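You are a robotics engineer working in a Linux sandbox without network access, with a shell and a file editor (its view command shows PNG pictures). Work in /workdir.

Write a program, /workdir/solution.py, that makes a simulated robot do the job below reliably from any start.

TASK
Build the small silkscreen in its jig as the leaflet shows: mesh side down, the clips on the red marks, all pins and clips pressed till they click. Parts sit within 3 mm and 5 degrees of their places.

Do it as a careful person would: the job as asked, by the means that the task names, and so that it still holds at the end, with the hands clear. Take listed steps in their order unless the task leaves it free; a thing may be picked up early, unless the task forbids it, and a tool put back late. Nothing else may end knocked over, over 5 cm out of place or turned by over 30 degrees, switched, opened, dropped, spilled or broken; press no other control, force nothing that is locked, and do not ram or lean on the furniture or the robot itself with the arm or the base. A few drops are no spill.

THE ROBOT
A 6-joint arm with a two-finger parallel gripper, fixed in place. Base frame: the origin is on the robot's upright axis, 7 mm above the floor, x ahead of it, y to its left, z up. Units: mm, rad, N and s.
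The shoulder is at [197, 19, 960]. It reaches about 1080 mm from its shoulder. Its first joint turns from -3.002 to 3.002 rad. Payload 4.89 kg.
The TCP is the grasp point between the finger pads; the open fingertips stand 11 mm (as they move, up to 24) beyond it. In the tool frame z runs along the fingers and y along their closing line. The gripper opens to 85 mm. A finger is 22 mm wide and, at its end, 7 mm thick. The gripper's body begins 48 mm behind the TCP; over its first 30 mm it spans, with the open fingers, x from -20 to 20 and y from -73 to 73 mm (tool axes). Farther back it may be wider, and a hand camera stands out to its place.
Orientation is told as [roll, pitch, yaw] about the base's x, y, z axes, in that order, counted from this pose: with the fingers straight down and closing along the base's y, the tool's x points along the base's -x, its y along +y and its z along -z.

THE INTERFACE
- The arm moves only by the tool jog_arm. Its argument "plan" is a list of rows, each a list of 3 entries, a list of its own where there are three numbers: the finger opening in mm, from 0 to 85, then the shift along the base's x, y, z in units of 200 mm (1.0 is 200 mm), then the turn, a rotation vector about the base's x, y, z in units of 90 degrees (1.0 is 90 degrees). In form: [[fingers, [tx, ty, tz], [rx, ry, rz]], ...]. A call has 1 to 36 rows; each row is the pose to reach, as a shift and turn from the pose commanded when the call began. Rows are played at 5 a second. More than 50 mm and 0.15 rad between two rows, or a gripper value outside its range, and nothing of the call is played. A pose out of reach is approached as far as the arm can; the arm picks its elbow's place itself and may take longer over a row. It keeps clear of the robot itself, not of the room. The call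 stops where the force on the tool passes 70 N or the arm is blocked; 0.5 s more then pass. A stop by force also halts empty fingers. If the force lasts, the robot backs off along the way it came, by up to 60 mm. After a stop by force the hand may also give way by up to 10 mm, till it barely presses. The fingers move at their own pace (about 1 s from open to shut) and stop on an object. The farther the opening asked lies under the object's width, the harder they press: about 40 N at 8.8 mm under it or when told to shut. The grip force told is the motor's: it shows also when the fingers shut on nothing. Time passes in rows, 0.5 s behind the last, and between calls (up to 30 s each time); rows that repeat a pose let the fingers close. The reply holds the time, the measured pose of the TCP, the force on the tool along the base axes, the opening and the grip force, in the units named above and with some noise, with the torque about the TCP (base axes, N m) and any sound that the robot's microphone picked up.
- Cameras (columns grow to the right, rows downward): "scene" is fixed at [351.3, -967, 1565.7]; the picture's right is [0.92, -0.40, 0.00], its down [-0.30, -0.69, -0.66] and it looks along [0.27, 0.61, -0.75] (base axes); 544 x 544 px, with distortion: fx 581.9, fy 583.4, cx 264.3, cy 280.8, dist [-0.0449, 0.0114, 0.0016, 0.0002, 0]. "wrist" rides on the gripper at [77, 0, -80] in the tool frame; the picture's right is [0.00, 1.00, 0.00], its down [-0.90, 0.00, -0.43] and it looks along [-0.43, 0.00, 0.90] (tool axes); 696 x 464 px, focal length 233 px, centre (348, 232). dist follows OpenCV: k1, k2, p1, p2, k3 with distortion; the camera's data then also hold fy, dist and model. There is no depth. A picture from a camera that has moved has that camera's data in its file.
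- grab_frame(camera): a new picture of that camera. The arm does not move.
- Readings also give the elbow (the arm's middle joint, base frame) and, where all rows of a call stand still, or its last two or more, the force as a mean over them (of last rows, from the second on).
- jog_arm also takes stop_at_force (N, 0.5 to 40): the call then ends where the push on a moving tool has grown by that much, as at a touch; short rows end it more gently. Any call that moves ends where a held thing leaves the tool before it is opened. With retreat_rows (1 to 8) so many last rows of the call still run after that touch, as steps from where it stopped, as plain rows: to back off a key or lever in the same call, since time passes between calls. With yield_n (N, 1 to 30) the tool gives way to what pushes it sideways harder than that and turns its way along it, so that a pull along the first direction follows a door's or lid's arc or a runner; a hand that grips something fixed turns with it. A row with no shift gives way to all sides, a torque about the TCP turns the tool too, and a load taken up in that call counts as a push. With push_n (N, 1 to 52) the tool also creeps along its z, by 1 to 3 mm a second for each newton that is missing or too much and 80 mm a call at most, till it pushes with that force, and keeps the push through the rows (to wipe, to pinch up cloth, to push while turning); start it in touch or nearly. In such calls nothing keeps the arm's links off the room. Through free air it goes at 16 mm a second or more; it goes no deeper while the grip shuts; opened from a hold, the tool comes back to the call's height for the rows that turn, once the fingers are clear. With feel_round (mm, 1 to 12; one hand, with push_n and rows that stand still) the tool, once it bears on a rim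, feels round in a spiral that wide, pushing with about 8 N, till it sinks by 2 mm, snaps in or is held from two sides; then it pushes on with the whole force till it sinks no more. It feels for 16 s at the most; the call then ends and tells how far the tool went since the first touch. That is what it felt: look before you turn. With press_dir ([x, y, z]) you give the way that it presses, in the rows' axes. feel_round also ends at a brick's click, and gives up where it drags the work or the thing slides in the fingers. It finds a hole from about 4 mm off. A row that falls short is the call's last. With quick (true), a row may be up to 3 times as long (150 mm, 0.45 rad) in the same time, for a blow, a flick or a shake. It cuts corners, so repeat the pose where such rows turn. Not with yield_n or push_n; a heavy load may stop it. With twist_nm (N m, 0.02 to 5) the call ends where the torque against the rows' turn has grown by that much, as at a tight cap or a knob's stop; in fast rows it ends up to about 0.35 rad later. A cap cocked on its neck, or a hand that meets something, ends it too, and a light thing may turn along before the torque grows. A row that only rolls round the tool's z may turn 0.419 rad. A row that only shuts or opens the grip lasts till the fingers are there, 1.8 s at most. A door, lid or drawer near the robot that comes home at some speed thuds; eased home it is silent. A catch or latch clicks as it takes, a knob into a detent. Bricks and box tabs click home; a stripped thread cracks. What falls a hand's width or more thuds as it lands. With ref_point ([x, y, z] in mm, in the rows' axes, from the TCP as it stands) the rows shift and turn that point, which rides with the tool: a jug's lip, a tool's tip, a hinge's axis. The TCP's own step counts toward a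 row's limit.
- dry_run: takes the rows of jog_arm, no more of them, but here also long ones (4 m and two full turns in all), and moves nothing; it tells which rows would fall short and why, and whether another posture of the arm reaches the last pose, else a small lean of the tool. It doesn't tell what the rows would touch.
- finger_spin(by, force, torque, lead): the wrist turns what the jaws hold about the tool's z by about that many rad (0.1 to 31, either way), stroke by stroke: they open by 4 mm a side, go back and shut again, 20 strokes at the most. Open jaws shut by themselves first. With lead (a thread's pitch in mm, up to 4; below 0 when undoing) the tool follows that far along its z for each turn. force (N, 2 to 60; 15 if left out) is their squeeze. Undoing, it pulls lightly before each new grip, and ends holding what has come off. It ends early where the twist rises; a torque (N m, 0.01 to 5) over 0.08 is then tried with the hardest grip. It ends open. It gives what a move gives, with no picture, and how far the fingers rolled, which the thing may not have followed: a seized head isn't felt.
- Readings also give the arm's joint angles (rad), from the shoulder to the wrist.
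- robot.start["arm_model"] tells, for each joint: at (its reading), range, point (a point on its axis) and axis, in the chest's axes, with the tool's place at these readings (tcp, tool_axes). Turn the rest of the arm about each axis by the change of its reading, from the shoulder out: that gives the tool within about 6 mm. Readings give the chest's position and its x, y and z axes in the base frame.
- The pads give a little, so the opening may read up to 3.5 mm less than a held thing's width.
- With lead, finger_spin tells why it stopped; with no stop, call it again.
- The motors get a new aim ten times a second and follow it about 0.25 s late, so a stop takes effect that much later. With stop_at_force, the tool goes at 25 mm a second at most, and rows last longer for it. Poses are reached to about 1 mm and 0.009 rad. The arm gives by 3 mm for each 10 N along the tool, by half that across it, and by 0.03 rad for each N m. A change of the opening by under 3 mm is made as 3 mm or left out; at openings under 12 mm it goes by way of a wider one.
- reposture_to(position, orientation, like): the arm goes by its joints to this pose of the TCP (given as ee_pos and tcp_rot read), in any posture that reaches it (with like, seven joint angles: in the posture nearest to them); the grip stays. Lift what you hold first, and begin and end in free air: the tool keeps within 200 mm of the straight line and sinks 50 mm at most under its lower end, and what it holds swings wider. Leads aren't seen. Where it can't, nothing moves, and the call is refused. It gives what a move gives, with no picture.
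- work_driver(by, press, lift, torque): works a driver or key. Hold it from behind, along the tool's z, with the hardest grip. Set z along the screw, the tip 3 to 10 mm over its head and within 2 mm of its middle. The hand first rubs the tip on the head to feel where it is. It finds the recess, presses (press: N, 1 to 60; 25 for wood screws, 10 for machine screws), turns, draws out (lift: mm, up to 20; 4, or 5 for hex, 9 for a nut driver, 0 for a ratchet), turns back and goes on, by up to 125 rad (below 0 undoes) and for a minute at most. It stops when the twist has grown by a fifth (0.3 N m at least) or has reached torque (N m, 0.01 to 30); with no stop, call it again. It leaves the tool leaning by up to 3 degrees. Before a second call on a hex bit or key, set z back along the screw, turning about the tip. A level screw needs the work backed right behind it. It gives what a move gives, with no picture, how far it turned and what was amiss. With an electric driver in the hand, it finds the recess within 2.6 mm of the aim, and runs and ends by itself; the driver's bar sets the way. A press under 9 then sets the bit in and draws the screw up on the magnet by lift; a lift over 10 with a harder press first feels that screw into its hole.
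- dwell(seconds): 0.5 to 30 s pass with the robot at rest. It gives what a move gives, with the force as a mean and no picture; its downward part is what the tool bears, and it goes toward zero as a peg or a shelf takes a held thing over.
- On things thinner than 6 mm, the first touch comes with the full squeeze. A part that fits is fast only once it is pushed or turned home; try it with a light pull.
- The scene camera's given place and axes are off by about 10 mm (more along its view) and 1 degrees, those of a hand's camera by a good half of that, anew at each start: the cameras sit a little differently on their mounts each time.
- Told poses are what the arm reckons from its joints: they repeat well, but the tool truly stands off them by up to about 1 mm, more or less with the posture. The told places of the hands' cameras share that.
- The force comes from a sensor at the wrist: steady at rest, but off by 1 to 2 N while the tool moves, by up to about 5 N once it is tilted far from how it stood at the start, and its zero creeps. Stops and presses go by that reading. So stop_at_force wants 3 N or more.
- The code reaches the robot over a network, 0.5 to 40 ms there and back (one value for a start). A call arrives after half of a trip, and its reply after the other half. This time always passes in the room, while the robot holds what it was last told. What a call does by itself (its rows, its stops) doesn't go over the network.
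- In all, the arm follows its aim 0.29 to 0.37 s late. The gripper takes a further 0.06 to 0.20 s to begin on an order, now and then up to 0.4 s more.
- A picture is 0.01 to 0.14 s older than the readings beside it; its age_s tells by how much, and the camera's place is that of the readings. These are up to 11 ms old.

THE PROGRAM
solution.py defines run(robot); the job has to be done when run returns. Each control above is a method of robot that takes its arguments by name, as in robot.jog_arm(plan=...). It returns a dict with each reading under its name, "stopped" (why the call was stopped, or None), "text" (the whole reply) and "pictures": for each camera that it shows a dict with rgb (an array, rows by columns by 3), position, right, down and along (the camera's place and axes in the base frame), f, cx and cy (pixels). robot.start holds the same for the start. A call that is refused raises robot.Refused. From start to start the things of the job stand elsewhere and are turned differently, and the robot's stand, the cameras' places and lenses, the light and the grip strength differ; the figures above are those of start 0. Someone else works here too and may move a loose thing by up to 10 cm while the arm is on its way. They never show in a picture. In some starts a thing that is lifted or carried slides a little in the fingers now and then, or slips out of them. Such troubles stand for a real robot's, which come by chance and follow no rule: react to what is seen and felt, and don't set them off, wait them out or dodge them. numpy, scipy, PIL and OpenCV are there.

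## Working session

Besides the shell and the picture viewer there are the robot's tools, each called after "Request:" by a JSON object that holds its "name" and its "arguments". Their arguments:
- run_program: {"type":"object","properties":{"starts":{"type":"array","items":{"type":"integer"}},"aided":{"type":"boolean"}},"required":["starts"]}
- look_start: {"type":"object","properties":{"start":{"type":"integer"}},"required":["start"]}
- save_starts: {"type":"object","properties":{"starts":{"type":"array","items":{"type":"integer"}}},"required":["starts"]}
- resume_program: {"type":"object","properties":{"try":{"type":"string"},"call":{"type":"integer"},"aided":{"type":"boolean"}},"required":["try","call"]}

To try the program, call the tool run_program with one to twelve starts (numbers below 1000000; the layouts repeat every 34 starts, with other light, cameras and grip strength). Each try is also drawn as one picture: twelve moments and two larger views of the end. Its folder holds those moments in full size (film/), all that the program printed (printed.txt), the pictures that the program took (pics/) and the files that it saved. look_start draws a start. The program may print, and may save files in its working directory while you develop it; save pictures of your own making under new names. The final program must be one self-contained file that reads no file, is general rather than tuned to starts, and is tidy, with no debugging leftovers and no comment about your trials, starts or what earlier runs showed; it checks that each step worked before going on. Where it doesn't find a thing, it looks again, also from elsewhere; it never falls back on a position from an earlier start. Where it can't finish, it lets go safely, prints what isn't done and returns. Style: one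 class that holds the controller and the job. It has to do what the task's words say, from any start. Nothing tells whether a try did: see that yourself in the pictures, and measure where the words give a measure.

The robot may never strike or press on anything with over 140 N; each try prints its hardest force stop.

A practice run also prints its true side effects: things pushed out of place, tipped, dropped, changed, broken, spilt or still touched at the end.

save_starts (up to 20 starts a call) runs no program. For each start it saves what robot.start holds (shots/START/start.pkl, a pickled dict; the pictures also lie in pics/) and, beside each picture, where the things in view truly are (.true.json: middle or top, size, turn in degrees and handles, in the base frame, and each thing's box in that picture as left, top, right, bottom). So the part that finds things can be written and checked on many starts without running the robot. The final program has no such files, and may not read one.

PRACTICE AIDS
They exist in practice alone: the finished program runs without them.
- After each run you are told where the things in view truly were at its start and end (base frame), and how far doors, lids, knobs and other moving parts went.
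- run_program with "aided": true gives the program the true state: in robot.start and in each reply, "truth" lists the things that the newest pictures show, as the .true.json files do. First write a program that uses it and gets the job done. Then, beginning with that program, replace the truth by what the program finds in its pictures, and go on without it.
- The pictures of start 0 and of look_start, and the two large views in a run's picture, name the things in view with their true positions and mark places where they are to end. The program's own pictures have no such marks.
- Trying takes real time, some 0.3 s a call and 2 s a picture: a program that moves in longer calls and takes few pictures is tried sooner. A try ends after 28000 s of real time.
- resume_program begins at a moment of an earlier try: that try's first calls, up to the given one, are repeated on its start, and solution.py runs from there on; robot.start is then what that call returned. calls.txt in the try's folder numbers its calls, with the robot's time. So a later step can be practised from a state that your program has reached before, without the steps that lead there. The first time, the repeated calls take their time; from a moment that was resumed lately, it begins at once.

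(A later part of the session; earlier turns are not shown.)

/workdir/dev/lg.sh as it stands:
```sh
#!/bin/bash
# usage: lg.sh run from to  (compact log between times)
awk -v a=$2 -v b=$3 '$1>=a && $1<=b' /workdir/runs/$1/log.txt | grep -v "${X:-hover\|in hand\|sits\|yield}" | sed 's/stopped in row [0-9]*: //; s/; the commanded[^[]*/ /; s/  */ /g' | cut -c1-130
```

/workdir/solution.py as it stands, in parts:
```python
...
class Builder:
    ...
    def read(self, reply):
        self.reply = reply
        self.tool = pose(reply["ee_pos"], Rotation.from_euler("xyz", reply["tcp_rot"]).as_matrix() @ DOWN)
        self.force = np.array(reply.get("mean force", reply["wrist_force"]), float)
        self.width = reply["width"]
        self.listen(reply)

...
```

```bash
cd /workdir && ls src dev | head -100 && cat dev/mk.sh dev/final.sh && dev/mk.sh dev/log.py && wc -l solution.py && python -c "import ast;ast.parse(open('solution.py').read())"
```

```text
dev:
ba.py
base.py
ds.py
ed.py
final.sh
jig0.pkl
jigs.pkl
lg.sh
lib.py
lint.py
log.py
meas.py
meas2.py
mk.sh
mont.py
pins.pkl
pins2.pkl
sum.py
t1.py
t10.py
t11.py
t12.py
t13.py
t14.py
t15.py
t16.py
t17.py
t18.py
t19.py
t2.py
t20.py
t21.py
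t22.py
t23.py
t24.py
t25.py
t26.py
t27.py
t28.py
t29.py
t3.py
t30.py
t31.py
t32.py
t33.py
t34.py
t35.py
t36.py
t37.py
t38.py
t39.py
t4.py
t40.py
t41.py
t42.py
t43.py
t5.py
t6.py
t7.py
t8.py
t9.py
v1.py
vv.py
worlds.pkl
x1.py
x10.py
x11.py
x12.py
x2.py
x3.py
x4.py
x5.py
x6.py
x7.py
x8.py
x9.py

src:
a_head.py
b_shapes.py
c_arm.py
d_vision.py
e_detect.py
f_grasp.py
k_motion.py
l_look.py
m_find.py
n_job.py
o_job.py
#!/bin/bash
cd /workdir; cat src/*.py "$@" > solution.py; python -c "import ast;ast.parse(open('solution.py').read())" && wc -l solution.py
#!/bin/bash
cd /workdir; cat src/*.py | grep -v -E '^\s+log\(|# DEV$' > ${1:-solution.py}; python -c "import ast;ast.parse(open('${1:-solution.py}').read())" && wc -l ${1:-solution.py}
1687 solution.py
1687 solution.py
```

Request:
{"name": "run_program", "arguments": {"starts": [152,153,154,155,156,157,158,159,160,161,162,163], "aided": true}}

```text
start 152: the program ran to its end; ended at 1160 s after 629 calls; force stops 0; side effects: none; picture: runs/037_start152/film.png
truly, at the start (base frame, mm): long frame bar middle [601.0, -362.0, 753.0], turned -7.0 degrees; short frame bar middle [473.0, -237.0, 753.0], turned 94.0 degrees; long frame bar middle [610.0, -298.0, 753.0], turned 0.0 degrees; short frame bar middle [591.0, -245.0, 753.0], turned -175.0 degrees; yellow mesh panel middle [549.0, -761.0, 754.0], turned 11.0 degrees; corner pin middle [394.0, -559.0, 750.0], turned -59.0 degrees; corner pin middle [535.0, -190.0, 751.0], turned 138.0 degrees; corner pin middle [393.0, -292.0, 750.0], turned 83.0 degrees; corner pin middle [573.0, -650.0, 750.0], turned -66.0 degrees; red frame clip middle [387.0, -710.0, 751.0], turned -2.0 degrees; red frame clip middle [598.0, -659.0, 751.0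], turned -77.0 degrees; red frame clip middle [695.0, -661.0, 751.0], turned -94.0 degrees; red frame clip middle [377.0, -775.0, 751.0], turned -178.0 degrees
truly, at the end (base frame, mm): long frame bar middle [662.0, -513.0, 763.0], turned -90.0 degrees; short frame bar middle [593.0, -606.0, 762.0], turned 180.0 degrees; long frame bar middle [524.0, -512.0, 763.0], turned -90.0 degrees; short frame bar middle [593.0, -418.0, 762.0], turned 180.0 degrees; yellow mesh panel middle [593.0, -512.0, 763.0], turned -90.0 degrees; corner pin middle [662.0, -607.0, 769.0], turned 90.0 degrees; corner pin middle [524.0, -606.0, 769.0], turned -131.0 degrees; corner pin middle [661.0, -419.0, 769.0], turned 45.0 degrees; corner pin middle [524.0, -418.0, 769.0], turned -19.0 degrees; red frame clip middle [658.0, -551.0, 768.0], turned 90.0 degrees; red frame clip middle [527.0, -552.0, 768.0], turned -90.0 degrees; red frame clip middle [658.0, -471.0, 768.0], turned -89.0 degrees; red frame clip middle [527.0, -472.0, 768.0], turned 90.0 degrees; silkscreen leaflet middle [853.0, -454.0, 876.0], turned -93.0 degrees
The silkscreen is built.

start 153: the program ran to its end; ended at 660 s after 394 calls; force stops 0; side effects: none; picture: runs/037_start153/film.png
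truly, at the start (base frame, mm): long frame bar middle [692.0, -367.0, 742.0], turned -4.0 degrees; short frame bar middle [461.0, -301.0, 742.0], turned -93.0 degrees; long frame bar middle [668.0, -316.0, 742.0], turned -1.0 degrees; short frame bar middle [723.0, -275.0, 742.0], turned 0.0 degrees; yellow mesh panel middle [715.0, -766.0, 742.0], turned -83.0 degrees; corner pin middle [724.0, -398.0, 739.0], turned -153.0 degrees; corner pin middle [517.0, -714.0, 740.0], turned -41.0 degrees; corner pin middle [525.0, -345.0, 739.0], turned 60.0 degrees; corner pin middle [546.0, -509.0, 739.0], turned 179.0 degrees; red frame clip middle [440.0, -505.0, 740.0], turned -111.0 degrees; red frame clip middle [582.0, -689.0, 740.0], turned -99.0 degrees; red frame clip middle [464.0, -781.0, 740.0], turned 124.0 degrees; red frame clip middle [531.0, -794.0, 740.0], turned -38.0 degrees
truly, at the end (base frame, mm): long frame bar middle [738.0, -543.0, 751.0], turned 88.0 degrees; short frame bar middle [672.0, -446.0, 751.0], turned -2.0 degrees; long frame bar middle [600.0, -538.0, 751.0], turned -92.0 degrees; short frame bar middle [666.0, -634.0, 751.0], turned -2.0 degrees; yellow mesh panel middle [669.0, -540.0, 751.0], turned -92.0 degrees; corner pin middle [735.0, -637.0, 758.0], turned 94.0 degrees; corner pin middle [597.0, -632.0, 758.0], turned -155.0 degrees; corner pin middle [741.0, -449.0, 758.0], turned 43.0 degrees; corner pin middle [603.0, -444.0, 758.0], turned -180.0 degrees; red frame clip middle [733.0, -582.0, 757.0], turned -92.0 degrees; red frame clip middle [602.0, -578.0, 757.0], turned -92.0 degrees; red frame clip middle [735.0, -502.0, 757.0], turned 88.0 degrees; red frame clip middle [604.0, -498.0, 757.0], turned -92.0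 degrees; silkscreen leaflet middle [928.0, -555.0, 865.0], turned -98.0 degrees; framed glass middle [780.0, -88.0, 738.0], turned -2.0 degrees
The silkscreen is built.

start 154: the program ran to its end; ended at 845 s after 489 calls; force stops 0; side effects: none; picture: runs/037_start154/film.png
truly, at the start (base frame, mm): long frame bar middle [673.0, -391.0, 749.0], turned -5.0 degrees; short frame bar middle [477.0, -271.0, 749.0], turned -79.0 degrees; long frame bar middle [797.0, -269.0, 749.0], turned 25.0 degrees; short frame bar middle [543.0, -339.0, 749.0], turned -92.0 degrees; yellow mesh panel middle [641.0, -797.0, 749.0], turned 64.0 degrees; corner pin middle [627.0, -288.0, 746.0], turned -55.0 degrees; corner pin middle [504.0, -711.0, 747.0], turned 176.0 degrees; corner pin middle [770.0, -617.0, 750.0], turned -16.0 degrees; corner pin middle [460.0, -410.0, 746.0], turned -55.0 degrees; red frame clip middle [550.0, -572.0, 747.0], turned -170.0 degrees; red frame clip middle [475.0, -827.0, 747.0], turned -91.0 degrees; red frame clip middle [547.0, -652.0, 747.0], turned 96.0 degrees; red frame clip middle [447.0, -721.0, 747.0], turned 38.0 degrees; brass thumb nut middle [589.0, -14.0, 747.0], turned -94.0 degrees; green pilot lens middle [663.0, 12.0, 765.0], turned -94.0 degrees; framed glass middle [794.0, -104.0, 745.0], turned -4.0 degrees
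truly, at the end (base frame, mm): long frame bar middle [740.0, -557.0, 758.0], turned -94.0 degrees; short frame bar middle [677.0, -459.0, 758.0], turned -3.0 degrees; long frame bar middle [602.0, -549.0, 758.0], turned -93.0 degrees; short frame bar middle [665.0, -647.0, 758.0], turned -3.0 degrees; yellow mesh panel middle [672.0, -552.0, 758.0], turned 86.0 degrees; corner pin middle [597.0, -643.0, 765.0], turned -119.0 degrees; corner pin middle [608.0, -455.0, 765.0], turned 140.0 degrees; corner pin middle [734.0, -650.0, 765.0], turned 84.0 degrees; corner pin middle [746.0, -463.0, 765.0], turned 43.0 degrees; red frame clip middle [609.0, -508.0, 764.0], turned 87.0 degrees; red frame clip middle [735.0, -596.0, 764.0], turned -93.0 degrees; red frame clip middle [604.0, -588.0, 764.0], turned -94.0 degrees; red frame clip middle [740.0, -516.0, 764.0], turned 86.0 degrees; silkscreen leaflet middle [915.0, -592.0, 872.0], turned -92.0 degrees
The silkscreen is built.

start 155: the program ran to its end; ended at 822 s after 491 calls; force stops 0; side effects: none; picture: runs/037_start155/film.png
truly, at the start (base frame, mm): long frame bar middle [623.0, -475.0, 741.0], turned -5.0 degrees; short frame bar middle [424.0, -402.0, 741.0], turned -86.0 degrees; long frame bar middle [628.0, -410.0, 741.0], turned -1.0 degrees; short frame bar middle [472.0, -413.0, 741.0], turned -93.0 degrees; yellow mesh panel middle [593.0, -863.0, 741.0], turned -71.0 degrees; corner pin middle [473.0, -850.0, 738.0], turned 20.0 degrees; corner pin middle [395.0, -861.0, 739.0], turned -122.0 degrees; corner pin middle [636.0, -322.0, 738.0], turned 90.0 degrees; corner pin middle [400.0, -580.0, 738.0], turned 32.0 degrees; red frame clip middle [479.0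, -769.0, 738.0], turned -180.0 degrees; red frame clip middle [488.0, -700.0, 738.0], turned 13.0 degrees; red frame clip middle [408.0, -922.0, 738.0], turned 65.0 degrees; red frame clip middle [398.0, -771.0, 738.0], turned -174.0 degrees; brass thumb nut middle [513.0, -93.0, 738.0], turned -91.0 degrees; green pilot lens middle [585.0, -63.0, 756.0], turned -91.0 degrees; brass thumb nut middle [514.0, -37.0, 738.0], turned -91.0 degrees
truly, at the end (base frame, mm): long frame bar middle [685.0, -629.0, 750.0], turned 89.0 degrees; short frame bar middle [614.0, -721.0, 750.0], turned -1.0 degrees; long frame bar middle [547.0, -626.0, 750.0], turned 89.0 degrees; short frame bar middle [618.0, -533.0, 750.0], turned 179.0 degrees; yellow mesh panel middle [616.0, -627.0, 750.0], turned -91.0 degrees; corner pin middle [687.0, -535.0, 756.0], turned 60.0 degrees; corner pin middle [549.0, -532.0, 756.0], turned 125.0 degrees; corner pin middle [683.0, -723.0, 756.0], turned 119.0 degrees; corner pin middle [545.0, -720.0, 756.0], turned -151.0 degrees; red frame clip middle [549.0, -666.0, 756.0], turned -91.0 degrees; red frame clip middle [551.0, -586.0, 756.0], turned 89.0 degrees; red frame clip middle [682.0, -588.0, 756.0], turned 89.0 degrees; red frame clip middle [680.0, -668.0, 756.0], turned -91.0 degrees; silkscreen leaflet middle [881.0, -661.0, 863.0], turned -103.0 degrees; worn rubber middle [618.0, -1018.0, 735.0], turned -1.0 degrees
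The silkscreen is built.

start 156: the program ran to its end; ended at 783 s after 464 calls; force stops 0; side effects: none; picture: runs/037_start156/film.png
truly, at the start (base frame, mm): long frame bar middle [391.0, -418.0, 745.0], turned -81.0 degrees; short frame bar middle [574.0, -262.0, 745.0], turned 128.0 degrees; long frame bar middle [498.0, -482.0, 745.0], turned -84.0 degrees; short frame bar middle [439.0, -279.0, 745.0], turned 95.0 degrees; yellow mesh panel middle [640.0, -732.0, 745.0], turned 3.0 degrees; corner pin middle [551.0, -667.0, 743.0], turned -43.0 degrees; corner pin middle [660.0, -648.0, 746.0], turned -134.0 degrees; corner pin middle [472.0, -698.0, 742.0], turned 132.0 degrees; corner pin middle [518.0, -779.0, 742.0], turned -116.0 degrees; red frame clip middle [430.0, -772.0, 742.0], turned 38.0 degrees; red frame clip middle [410.0, -683.0, 742.0], turned 96.0 degrees; red frame clip middle [572.0, -825.0, 742.0], turned 95.0 degrees; red frame clip middle [396.0, -595.0, 742.0], turned -115.0 degrees; brass thumb nut middle [474.0, 5.0, 742.0], turned -87.0 degrees; green pilot lens middle [544.0, 39.0, 761.0], turned -87.0 degrees; brass thumb nut middle [471.0, 61.0, 742.0], turned -87.0 degrees
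truly, at the end (base frame, mm): long frame bar middle [545.0, -524.0, 754.0], turned -87.0 degrees; short frame bar middle [619.0, -615.0, 754.0], turned -177.0 degrees; long frame bar middle [683.0, -517.0, 754.0], turned -87.0 degrees; short frame bar middle [610.0, -426.0, 754.0], turned -177.0 degrees; yellow mesh panel middle [614.0, -520.0, 754.0], turned -87.0 degrees; corner pin middle [679.0, -423.0, 760.0], turned -145.0 degrees; corner pin middle [688.0, -611.0, 760.0], turned -145.0 degrees; corner pin middle [550.0, -618.0, 760.0], turned -114.0 degrees; corner pin middle [541.0, -430.0, 760.0], turned 133.0 degrees; red frame clip middle [551.0, -563.0, 760.0], turned 93.0 degrees; red frame clip middle [682.0, -557.0, 760.0], turned 93.0 degrees; red frame clip middle [678.0, -477.0, 760.0], turned 93.0 degrees; red frame clip middle [547.0, -483.0, 760.0], turned -88.0 degrees; silkscreen leaflet middle [844.0, -456.0, 868.0], turned -90.0 degrees
The silkscreen is built.

start 157: the program ran to its end; ended at 694 s after 402 calls; force stops 0; side effects: none; picture: runs/037_start157/film.png
truly, at the start (base frame, mm): long frame bar middle [671.0, -339.0, 755.0], turned 1.0 degrees; short frame bar middle [454.0, -292.0, 755.0], turned -96.0 degrees; long frame bar middle [676.0, -251.0, 755.0], turned 12.0 degrees; short frame bar middle [541.0, -264.0, 755.0], turned -94.0 degrees; yellow mesh panel middle [667.0, -726.0, 755.0], turned -5.0 degrees; corner pin middle [491.0, -647.0, 752.0], turned 106.0 degrees; corner pin middle [549.0, -440.0, 753.0], turned -179.0 degrees; corner pin middle [427.0, -748.0, 752.0], turned 72.0 degrees; corner pin middle [444.0, -417.0, 752.0], turned -81.0 degrees; red frame clip middle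 [425.0, -499.0, 752.0], turned -135.0 degrees; red frame clip middle [590.0, -823.0, 752.0], turned 69.0 degrees; red frame clip middle [536.0, -696.0, 752.0], turned 176.0 degrees; red frame clip middle [536.0, -621.0, 752.0], turned 180.0 degrees
truly, at the end (base frame, mm): long frame bar middle [725.0, -517.0, 764.0], turned -95.0 degrees; short frame bar middle [665.0, -417.0, 764.0], turned -5.0 degrees; long frame bar middle [587.0, -504.0, 764.0], turned -96.0 degrees; short frame bar middle [647.0, -604.0, 764.0], turned -6.0 degrees; yellow mesh panel middle [655.0, -510.0, 764.0], turned 84.0 degrees; corner pin middle [596.0, -410.0, 770.0], turned 159.0 degrees; corner pin middle [734.0, -423.0, 770.0], turned -78.0 degrees; corner pin middle [578.0, -597.0, 770.0], turned -150.0 degrees; corner pin middle [716.0, -610.0, 770.0], turned 82.0 degrees; red frame clip middle [724.0, -477.0, 769.0], turned 85.0 degrees; red frame clip middle [586.0, -544.0, 769.0], turned -96.0 degrees; red frame clip middle [717.0, -556.0, 769.0], turned 84.0 degrees; red frame clip middle [594.0, -464.0, 769.0], turned -96.0 degrees; silkscreen leaflet middle [921.0, -568.0, 877.0], turned -87.0 degrees; framed glass middle [795.0, -67.0, 751.0], turned -6.0 degrees
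The silkscreen is built.

start 158: the program ran to its end; ended at 762 s after 455 calls; force stops 0; side effects: none; picture: runs/037_start158/film.png
truly, at the start (base frame, mm): long frame bar middle [741.0, -471.0, 744.0], turned -53.0 degrees; short frame bar middle [586.0, -227.0, 744.0], turned -128.0 degrees; long frame bar middle [771.0, -266.0, 744.0], turned -145.0 degrees; short frame bar middle [630.0, -278.0, 744.0], turned -150.0 degrees; yellow mesh panel middle [454.0, -666.0, 744.0], turned -44.0 degrees; corner pin middle [498.0, -303.0, 741.0], turned 75.0 degrees; corner pin middle [354.0, -470.0, 742.0], turned 123.0 degrees; corner pin middle [305.0, -696.0, 741.0], turned -78.0 degrees; corner pin middle [570.0, -395.0, 742.0], turned 94.0 degrees; red frame clip middle [366.0, -555.0, 742.0], turned -134.0 degrees; red frame clip middle [432.0, -400.0, 742.0], turned -138.0 degrees; red frame clip middle [263.0, -625.0, 742.0], turned 51.0 degrees; red frame clip middle [411.0, -807.0, 742.0], turned 45.0 degrees; new rubber middle [160.0, -752.0, 739.0], turned -134.0 degrees; worn rubber middle [329.0, -831.0, 739.0], turned -44.0 degrees; long squeegee middle [197.0, -973.0, 763.0], turned -134.0 degrees
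truly, at the end (base frame, mm): long frame bar middle [541.0, -493.0, 753.0], turned -134.0 degrees; short frame bar middle [526.0, -609.0, 753.0], turned 136.0 degrees; long frame bar middle [641.0, -589.0, 753.0], turned 46.0 degrees; short frame bar middle [655.0, -472.0, 753.0], turned 136.0 degrees; yellow mesh panel middle [590.0, -541.0, 753.0], turned 47.0 degrees; corner pin middle [476.0, -561.0, 760.0], turned 175.0 degrees; corner pin middle [705.0, -520.0, 760.0], turned 178.0 degrees; corner pin middle [606.0, -425.0, 760.0], turned 155.0 degrees; red frame clip middle [665.0, -557.0, 759.0], turned -133.0 degrees; red frame clip middle [515.0, -525.0, 759.0], turned -134.0 degrees; red frame clip middle [570.0, -466.0, 759.0], turned 47.0 degrees; red frame clip middle [611.0, -615.0, 759.0], turned 47.0 degrees; silkscreen leaflet middle [697.0, -805.0, 867.0], turned -146.0 degrees
The silkscreen is built.

start 159: the program ran to its end; ended at 781 s after 442 calls; force stops 0; side effects: none; picture: runs/037_start159/film.png
truly, at the start (base frame, mm): long frame bar middle [291.0, 571.0, 747.0], turned 90.0 degrees; short frame bar middle [223.0, 385.0, 747.0], turned 4.0 degrees; long frame bar middle [241.0, 533.0, 747.0], turned 85.0 degrees; short frame bar middle [185.0, 567.0, 747.0], turned 91.0 degrees; yellow mesh panel middle [650.0, 605.0, 747.0], turned 87.0 degrees; corner pin middle [322.0, 523.0, 744.0], turned 156.0 degrees; corner pin middle [448.0, 368.0, 745.0], turned 143.0 degrees; corner pin middle [368.0, 674.0, 744.0], turned -35.0 degrees; corner pin middle [346.0, 411.0, 744.0], turned -111.0 degrees; red frame clip middle [713.0, 464.0, 745.0], turned 136.0 degrees; red frame clip middle [746.0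, 534.0, 745.0], turned -156.0 degrees; red frame clip middle [598.0, 481.0, 745.0], turned 27.0 degrees; red frame clip middle [673.0, 355.0, 745.0], turned -45.0 degrees; silkscreen leaflet middle [417.0, 849.0, 870.0], turned -3.0 degrees; framed glass middle [0.0, 657.0, 743.0], turned 90.0 degrees
truly, at the end (base frame, mm): long frame bar middle [455.0, 635.0, 756.0], turned 0.0 degrees; short frame bar middle [362.0, 565.0, 756.0], turned 90.0 degrees; long frame bar middle [456.0, 496.0, 756.0], turned 0.0 degrees; short frame bar middle [550.0, 566.0, 756.0], turned 90.0 degrees; yellow mesh panel middle [455.0, 565.0, 756.0], turned 0.0 degrees; corner pin middle [549.0, 635.0, 763.0], turned -151.0 degrees; corner pin middle [362.0, 496.0, 763.0], turned -126.0 degrees; corner pin middle [361.0, 634.0, 763.0], turned 143.0 degrees; corner pin middle [550.0, 497.0, 763.0], turned -24.0 degrees; red frame clip middle [495.0, 631.0, 762.0], turned 0.0 degrees; red frame clip middle [415.0, 499.0, 762.0], turned -179.0 degrees; red frame clip middle [415.0, 630.0, 762.0], turned -179.0 degrees; red frame clip middle [495.0, 500.0, 762.0], turned 0.0 degrees; silkscreen leaflet middle [417.0, 849.0, 870.0], turned -3.0 degrees; worn rubber middle [847.0, 579.0, 742.0], turned 90.0 degrees
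The silkscreen is built.

start 160: the program ran to its end; ended at 784 s after 432 calls; force stops 0; side effects: none; picture: runs/037_start160/film.png
truly, at the start (base frame, mm): long frame bar middle [220.0, 593.0, 758.0], turned 103.0 degrees; short frame bar middle [115.0, 345.0, 758.0], turned 35.0 degrees; long frame bar middle [157.0, 595.0, 758.0], turned -81.0 degrees; short frame bar middle [174.0, 441.0, 758.0], turned 1.0 degrees; yellow mesh panel middle [598.0, 636.0, 758.0], turned 91.0 degrees; corner pin middle [610.0, 513.0, 755.0], turned 29.0 degrees; corner pin middle [486.0, 382.0, 756.0], turned -50.0 degrees; corner pin middle [564.0, 432.0, 755.0], turned 0.0 degrees; corner pin middle [625.0, 409.0, 755.0], turned 146.0 degrees; red frame clip middle [670.0, 500.0, 756.0], turned 52.0 degrees; red frame clip middle [524.0, 493.0, 756.0], turned 96.0 degrees; red frame clip middle [406.0, 390.0, 756.0], turned 54.0 degrees; red frame clip middle [685.0, 409.0, 756.0], turned 178.0 degrees; brass thumb nut middle [-130.0, 435.0, 756.0], turned 6.0 degrees; green pilot lens middle [-168.0, 504.0, 774.0], turned 6.0 degrees; framed glass middle [-74.0, 652.0, 754.0], turned 96.0 degrees
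truly, at the end (base frame, mm): long frame bar middle [382.0, 670.0, 767.0], turned 5.0 degrees; short frame bar middle [294.0, 592.0, 767.0], turned -84.0 degrees; long frame bar middle [395.0, 533.0, 767.0], turned -174.0 degrees; short frame bar middle [482.0, 611.0, 767.0], turned -84.0 degrees; yellow mesh panel middle [388.0, 602.0, 767.0], turned -175.0 degrees; corner pin middle [475.0, 679.0, 774.0], turned -83.0 degrees; corner pin middle [288.0, 661.0, 774.0], turned 150.0 degrees; corner pin middle [302.0, 524.0, 774.0], turned -134.0 degrees; corner pin middle [489.0, 542.0, 774.0], turned -38.0 degrees; red frame clip middle [434.0, 540.0, 773.0], turned 5.0 degrees; red frame clip middle [342.0, 663.0, 773.0], turned -174.0 degrees; red frame clip middle [354.0, 533.0, 773.0], turned -174.0 degrees; red frame clip middle [422.0, 671.0, 773.0], turned -174.0 degrees; silkscreen leaflet middle [479.0, 876.0, 881.0], turned -8.0 degrees
The silkscreen is built.

start 161: the program ran to its end; ended at 692 s after 401 calls; force stops 0; side effects: none; picture: runs/037_start161/film.png
truly, at the start (base frame, mm): long frame bar middle [643.0, -246.0, 747.0], turned -4.0 degrees; short frame bar middle [433.0, -198.0, 747.0], turned -100.0 degrees; long frame bar middle [646.0, -188.0, 747.0], turned 3.0 degrees; short frame bar middle [495.0, -176.0, 747.0], turned -90.0 degrees; yellow mesh panel middle [633.0, -594.0, 747.0], turned 180.0 degrees; corner pin middle [662.0, -128.0, 744.0], turned -3.0 degrees; corner pin middle [496.0, -544.0, 745.0], turned 169.0 degrees; corner pin middle [508.0, -370.0, 744.0], turned 86.0 degrees; corner pin middle [431.0, -365.0, 744.0], turned 16.0 degrees; red frame clip middle [472.0, -727.0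, 744.0], turned 87.0 degrees; red frame clip middle [440.0, -570.0, 744.0], turned -152.0 degrees; red frame clip middle [447.0, -517.0, 744.0], turned 93.0 degrees; red frame clip middle [545.0, -705.0, 744.0], turned 110.0 degrees
truly, at the end (base frame, mm): long frame bar middle [717.0, -402.0, 756.0], turned -87.0 degrees; short frame bar middle [644.0, -311.0, 756.0], turned -178.0 degrees; long frame bar middle [580.0, -408.0, 756.0], turned -87.0 degrees; short frame bar middle [653.0, -499.0, 756.0], turned -177.0 degrees; yellow mesh panel middle [649.0, -405.0, 756.0], turned -88.0 degrees; corner pin middle [575.0, -314.0, 762.0], turned 157.0 degrees; corner pin middle [713.0, -308.0, 762.0], turned 39.0 degrees; corner pin middle [722.0, -496.0, 762.0], turned 74.0 degrees; corner pin middle [584.0, -502.0, 762.0], turned -133.0 degrees; red frame clip middle [581.0, -367.0, 761.0], turned 93.0 degrees; red frame clip middle [712.0, -362.0, 761.0], turned -87.0 degrees; red frame clip middle [585.0, -447.0, 761.0], turned 93.0 degrees; red frame clip middle [716.0, -442.0, 761.0], turned 93.0 degrees; silkscreen leaflet middle [901.0, -491.0, 869.0], turned -88.0 degrees
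The silkscreen is built.

start 162: the program ran to its end; ended at 683 s after 395 calls; force stops 0; side effects: none; picture: runs/037_start162/film.png
truly, at the start (base frame, mm): long frame bar middle [753.0, -300.0, 745.0], turned 8.0 degrees; short frame bar middle [520.0, -136.0, 745.0], turned 116.0 degrees; long frame bar middle [756.0, -244.0, 745.0], turned 4.0 degrees; short frame bar middle [600.0, -223.0, 745.0], turned -82.0 degrees; yellow mesh panel middle [811.0, -663.0, 746.0], turned 1.0 degrees; corner pin middle [549.0, -403.0, 742.0], turned 146.0 degrees; corner pin middle [867.0, -160.0, 743.0], turned 110.0 degrees; corner pin middle [550.0, -363.0, 742.0], turned 79.0 degrees; corner pin middle [623.0, -336.0, 742.0], turned -100.0 degrees; red frame clip middle [595.0, -757.0, 743.0], turned 74.0 degrees; red frame clip middle [635.0, -632.0, 743.0], turned 105.0 degrees; red frame clip middle [559.0, -542.0, 743.0], turned 1.0 degrees; red frame clip middle [600.0, -687.0, 743.0], turned -131.0 degrees
truly, at the end (base frame, mm): long frame bar middle [838.0, -439.0, 755.0], turned 94.0 degrees; short frame bar middle [777.0, -537.0, 754.0], turned -176.0 degrees; long frame bar middle [701.0, -448.0, 755.0], turned -86.0 degrees; short frame bar middle [763.0, -349.0, 754.0], turned 4.0 degrees; yellow mesh panel middle [769.0, -443.0, 755.0], turned -86.0 degrees; corner pin middle [694.0, -355.0, 761.0], turned 133.0 degrees; corner pin middle [831.0, -345.0, 761.0], turned 56.0 degrees; corner pin middle [707.0, -542.0, 761.0], turned -135.0 degrees; corner pin middle [845.0, -532.0, 761.0], turned 169.0 degrees; red frame clip middle [701.0, -408.0, 760.0], turned 94.0 degrees; red frame clip middle [838.0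, -478.0, 760.0], turned 94.0 degrees; red frame clip middle [832.0, -398.0, 760.0], turned 94.0 degrees; red frame clip middle [707.0, -488.0, 760.0], turned -86.0 degrees; silkscreen leaflet middle [1036.0, -424.0, 868.0], turned -75.0 degrees
The silkscreen is built.

start 163: the program ran to its end; ended at 699 s after 408 calls; force stops 0; side effects: none; picture: runs/037_start163/film.png
truly, at the start (base frame, mm): long frame bar middle [697.0, -241.0, 751.0], turned -1.0 degrees; short frame bar middle [468.0, -195.0, 751.0], turned -84.0 degrees; long frame bar middle [685.0, -198.0, 751.0], turned 3.0 degrees; short frame bar middle [552.0, -104.0, 751.0], turned 130.0 degrees; yellow mesh panel middle [714.0, -660.0, 751.0], turned 0.0 degrees; corner pin middle [530.0, -619.0, 747.0], turned 142.0 degrees; corner pin middle [707.0, -288.0, 752.0], turned 81.0 degrees; corner pin middle [801.0, -593.0, 749.0], turned -84.0 degrees; corner pin middle [476.0, -665.0, 747.0], turned -154.0 degrees; red frame clip middle [488.0, -562.0, 748.0], turned 28.0 degrees; red frame clip middle [474.0, -455.0, 748.0], turned 175.0 degrees; red frame clip middle [554.0, -708.0, 748.0], turned -175.0 degrees; red frame clip middle [451.0, -321.0, 748.0], turned 80.0 degrees
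truly, at the end (base frame, mm): long frame bar middle [620.0, -418.0, 760.0], turned -87.0 degrees; short frame bar middle [684.0, -321.0, 760.0], turned 3.0 degrees; long frame bar middle [758.0, -411.0, 760.0], turned -87.0 degrees; short frame bar middle [693.0, -509.0, 760.0], turned -177.0 degrees; yellow mesh panel middle [689.0, -414.0, 760.0], turned -87.0 degrees; corner pin middle [753.0, -318.0, 766.0], turned 113.0 degrees; corner pin middle [762.0, -505.0, 766.0], turned 116.0 degrees; corner pin middle [615.0, -325.0, 766.0], turned 103.0 degrees; corner pin middle [624.0, -512.0, 766.0], turned -138.0 degrees; red frame clip middle [621.0, -378.0, 765.0], turned -87.0 degrees; red frame clip middle [756.0, -451.0, 765.0], turned 93.0 degrees; red frame clip middle [752.0, -371.0, 765.0], turned -86.0 degrees; red frame clip middle [625.0, -458.0, 765.0], turned -87.0 degrees; silkscreen leaflet middle [968.0, -398.0, 873.0], turned -96.0 degrees
The silkscreen is built.
```

```bash
cd /workdir && python dev/sum.py 037 2>&1 | cut -c1-220 | head -80; cat dev/sum.py; cat dev/log.py
```

```text
037_start152 1160 DONE | snaps 8 presses 8 puts 20 stages 2 slid 1
       576 TROUBLE stopped on the way the held thing left the tool[78.73 17.38 80.82]
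       691 TROUBLE a clip isn't where it was None [129.67   1.73  60.72]
       804 TROUBLE a clip isn't where it was None [190.61 -45.7   55.22]
       926 TROUBLE a clip isn't where it was None [190.61 -46.1   56.12]
      1001 TROUBLE a clip isn't where it was None [  56.67 -101.48   83.82]
037_start153 660 DONE | snaps 8 presses 8 puts 14 stages 1 slid 1
037_start154 845 DONE | snaps 8 presses 8 puts 17 stages 3 slid 0
       208 TROUBLE a short bar was moved None [-269.03 -210.14   59.42]
037_start155 822 DONE | snaps 8 presses 8 puts 14 stages 1 slid 0
        86 TROUBLE a long bar slipped out the held thing left the tool[-217.42    7.54   45.72]
       183 TROUBLE a long bar slipped out the held thing left the tool[-151.61    3.19   46.72]
037_start156 783 DONE | snaps 8 presses 8 puts 16 stages 3 slid 0
       665 TROUBLE a clip was moved None [ 241.72 -196.51   56.12]
037_start157 694 DONE | snaps 8 presses 8 puts 14 stages 1 slid 1
037_start158 762 DONE | snaps 8 presses 8 puts 15 stages 2 slid 0
       120 TROUBLE a long bar was moved None [-153.96   61.24   59.22]
037_start159 781 DONE | snaps 8 presses 8 puts 17 stages 4 slid 0
037_start160 784 DONE | snaps 8 presses 8 puts 16 stages 0 slid 2
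       431 TROUBLE a pin isn't where it was None [-224.85  132.98   64.22]
037_start161 692 DONE | snaps 8 presses 9 puts 14 stages 1 slid 0
037_start162 683 DONE | snaps 8 presses 8 puts 14 stages 1 slid 1
037_start163 699 DONE | snaps 8 presses 8 puts 15 stages 2 slid 0
import sys,glob,re
for d in sorted(glob.glob(f'/workdir/runs/{sys.argv[1]}_start*'),key=lambda d:int(d.split('start')[1])):
    try: L=open(d+'/log.txt').read().split('\n')
    except Exception: print(d,'no log'); continue
    ev=[l for l in L if re.search('TROUBLE|GAVE|SLID|EVENT|RAKE',l)]
    print(d.split('/')[-1],L[-2][:40].strip(),'| snaps',sum('snap' in l for l in L),'presses',sum(' press ' in l for l in L),'puts',sum(' put ' in l for l in L),'stages',sum('slot None' in l for l in L),'slid',sum('SLID' in l for l in L))
    for l in ev:
        if 'SLID' not in l: print('     ',re.sub(r'stopped in row \d+: |; the commanded[^\[]*','',l)[:150])


# ---- dev ----
import pickle as _pk, time as _tm, re as _re
_count=[0]
_B=[None]
def _logsnap(self):
    _B[0]=self
    r=self.listen(self.robot.grab_frame(camera="wrist")); picture=r["pictures"]["wrist"]; self.truth=r.get('truth')
    v=make_view(picture,self.tool,self.width,self.mount); v.n=_count[0]
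    W=[(t.kind,t.pose,getattr(t,'slot',None)) for t in self.things() if t is not None]
    _pk.dump(dict(pic=picture,tool=self.tool,width=self.width,mount=self.mount,t=self.reply['t'],truth=self.truth,world=W,held=self.held and self.held.kind,grip=self.grip),open('v%03d.pkl'%_count[0],'wb')); _count[0]+=1
    return v
Builder.snap=_logsnap
np.set_printoptions(precision=2,suppress=True,linewidth=170)
def log(*a):
    with open('log.txt','a') as f: print('%4.0f'%(_B[0].reply['t'] if _B[0] else 0),*[np.round(x,3) if isinstance(x,np.ndarray) else x for x in a if not (isinstance(x,str) and x=='')],file=f)
def heard(b):
    return ' '.join(l for l in b.reply['text'].split('\n') if _re.search('sound|heard|click|thud',l))
_KIND={'long frame bar':'long bar','short frame bar':'short bar','yellow mesh panel':'panel','corner pin':'pin','red frame clip':'clip'}
def true(b,item):
    T=getattr(b,'truth',None)
    if not T: return ''
    if isinstance(T,dict): T=T.get('things') or sum([v if isinstance(v,list) else v.get('things',[]) for v in T.values()],[])
    m=apply(item.pose,{'pin':(0,0,-3.5),'clip':(0,0,7.3)}.get(item.kind,(0,0,10)))
    c=[(norm(np.array(t['centre'])-m),i) for i,t in enumerate(T) if _KIND.get(t['name'])==item.kind]
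    if not c: return 'T none'
    t=T[min(c)[1]]
    return 'T %s tilt %s/%.0f'%(np.round(np.array(t['centre'])-m,1),t['tilt'],np.degrees(np.arccos(np.clip(item.pose[2,2],-1,1))))
def restore(robot,run,n):
    r=_pk.load(open(f'/workdir/runs/{run}/v{n:03d}.pkl','rb'))
    if 'ee_pos' not in robot.start: robot.start=robot.dwell(seconds=0.5)
    b=Builder(robot); _B[0]=b; b.mount=r['mount']; b.settle_on(r['world'][0][1]); b.opening=b.width
    b.leaflets=[leaflet_box(b.at_jig(0,140,-9))]
    for k,p,slot in r['world'][2:]:
        t=thing(k,p); t.slot=slot; t.merit=0.5
        (b.loose if slot is None else b.built).append(t)
    if r['held']: b.held=thing(r['held'],r['tool']@r['grip']); b.grip=r['grip']; b.opening=max(0,b.width-10)
    return b
_read=Builder.read
def _logread(self,reply):
    _read(self,reply); st=reply.get('stopped'); h=heard(self) if 'text' in reply else ''
    if (st and 'as much as was asked' not in st and 'left the tool' not in st) or (h and h!='heard: snap') or norm(self.force)>65: log('  EVENT',st and st[:90],h,self.force)
Builder.read=_logread
```

View /workdir/runs/037_start158/film.png

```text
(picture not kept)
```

```bash
cd /workdir && dev/lg.sh 037_start152 555 1160 | cut -c1-200 | head -150
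```

```text
 562 inspect clip [73, 74] merit 0.63 tilt 0.2 [ 263.05 -215.05 -8.6 ] T [-0.6 -0.4 -0.1] tilt 0/0
 562 way cost 0.5 slot 0 lean 0/0 cam low 52 52
 573 shut short 0.1 36.3 44.7
 576 TROUBLE stopped on the way the held thing left the tool [78.73 17.38 80.82]
 636 found cl 0.80 cl 0.72 cl 0.69 cl 0.53 missing [] 76 90
 646 inspect clip [93, 94] merit 0.66 tilt 0.4 [ 198.22 -205. -8.77] T [-0.8 -0.2 0.1] tilt 0/0
 646 way cost 0.6 slot 0 lean 11/11 cam low 52 52
 657 shut short 0.2 36.3 44.8
 665 put (0, 0) short 0.5 [-1.2 -0.8 2.8]
 680 press 42 N touch 1.9 end [-0.45 0.4 -0.4 ] [5.71 1.47] lean 0.0 snap
 691 inspect clip [97, 98] merit 0.41 tilt 1.4 [145.98 5.59 -8.89] T [-0.6 0.3 0.2] tilt 0/1
 691 round merit 0.42 tilt 0.4 [146.21 5.61 -8.77] T [-0.6 0.4 0.1] tilt 0/0
 691 TROUBLE a clip isn't where it was None [129.67 1.73 60.72]
 727 found cl 0.77 cl 0.49 cl 0.48 missing [] 99 113
 762 inspect clip [114, 115] merit 0.58 tilt 0.2 [147.78 101.8 -8.72] T [ 0.3 -0.8 0. ] tilt 0/0
 762 round merit 0.60 tilt 0.2 [147.77 101.77 -8.5 ] T [ 0.3 -0.8 -0.2] tilt 0/0
 762 way cost 0.7 slot 2 lean 11/11 cam high 52 52
 776 shut short -0.2 36.3 43.3
 783 put (0, 0) short 1.0 [-0.9 -0.2 4.1]
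 794 press 23 N touch 1.9 end [-0.14 0.2 0.2 ] [1.63 0.24] lean 0.0 snap
 804 inspect clip [118, 119] merit 0.42 tilt 179.1 [201.9 -33.16 5.61] T [ 0.3 -0.1 0.3] tilt 180/179
 804 round merit 0.42 tilt 178.7 [201.87 -33.25 5.76] T [ 0.3 -0.1 0.2] tilt 180/179
 804 TROUBLE a clip isn't where it was None [190.61 -45.7 55.22]
 844 found cl 0.51 cl 0.37 missing [] 120 134
 879 inspect clip [135, 136] merit 0.57 tilt 0.6 [146.21 5.66 -9.01] T [-0.6 0.3 0.3] tilt 0/1
 879 round merit 0.56 tilt 0.7 [146.22 5.65 -8.96] T [-0.6 0.3 0.3] tilt 0/1
 879 way cost 0.8 slot 1 lean 0/1 cam low 52 52
 897 shut short 0.1 36.3 43.2
 903 put (0, 0) short 0.5 [-1.1 -0.4 4.4]
 916 press 37 N touch 1.9 end [-0.15 -0.17 -0.3 ] [-4.97 3.29] lean 0.0 snap
 926 inspect clip [139, 140] merit 0.42 tilt 178.3 [202.14 -33.28 6.2 ] T [ 0.3 0.1 -0.3] tilt 180/178
 926 round merit 0.42 tilt 178.0 [202.07 -33.4 6.45] T [ 0.4 0.1 -0.5] tilt 180/178
 926 TROUBLE a clip isn't where it was None [190.61 -46.1 56.12]
 966 found cl 0.27 missing [] 141 155
1001 inspect clip [156, 157] merit 0.05 tilt 92.9 [ 45.64 -83.7 19.48] T [25.8 6.7 -3.5] tilt 0/93
1001 round merit 0.05 tilt 90.2 [ 48.66 -96.51 28.36] T [ 24. 9.5 -12.7] tilt 0/90
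1001 TROUBLE a clip isn't where it was None [ 56.67 -101.48 83.82]
1037 found cl 0.28 missing [] 158 172
1072 inspect clip [173, 174] merit 0.43 tilt 178.9 [202.21 -33.26 6.24] T [ 0.4 0.1 -0.3] tilt 180/179
1072 round merit 0.44 tilt 178.7 [202.19 -33.29 6.32] T [ 0.4 0.1 -0.4] tilt 180/179
1072 way cost 21.6 slot None lean 48/42 cam high 52 52
1088 shut short -0.2 36.3 44.9
1101 put (0, 0) short 1.5 [-1.9 -2.7 0.4]
1112 inspect clip [177, 178] merit 0.56 tilt 90.0 [-249.8 -7.42 2.87] T [ 0.1 0.4 -0.3] tilt 90/90
1112 round merit 0.55 tilt 89.9 [-249.81 -7.4 2.82] T [ 0. 0.4 -0.2] tilt 90/90
1112 way cost 4.0 slot 3 lean 48/42 cam high 52 52
1132 shut short -0.6 36.3 42.8
1141 put (0, 0) short 1.3 [-1.5 0.2 6.4]
1154 press 30 N touch 2.1 end [ 0.26 -0.07 -0. ] [-3.25 0.56] lean 0.0 snap
1160 DONE
```

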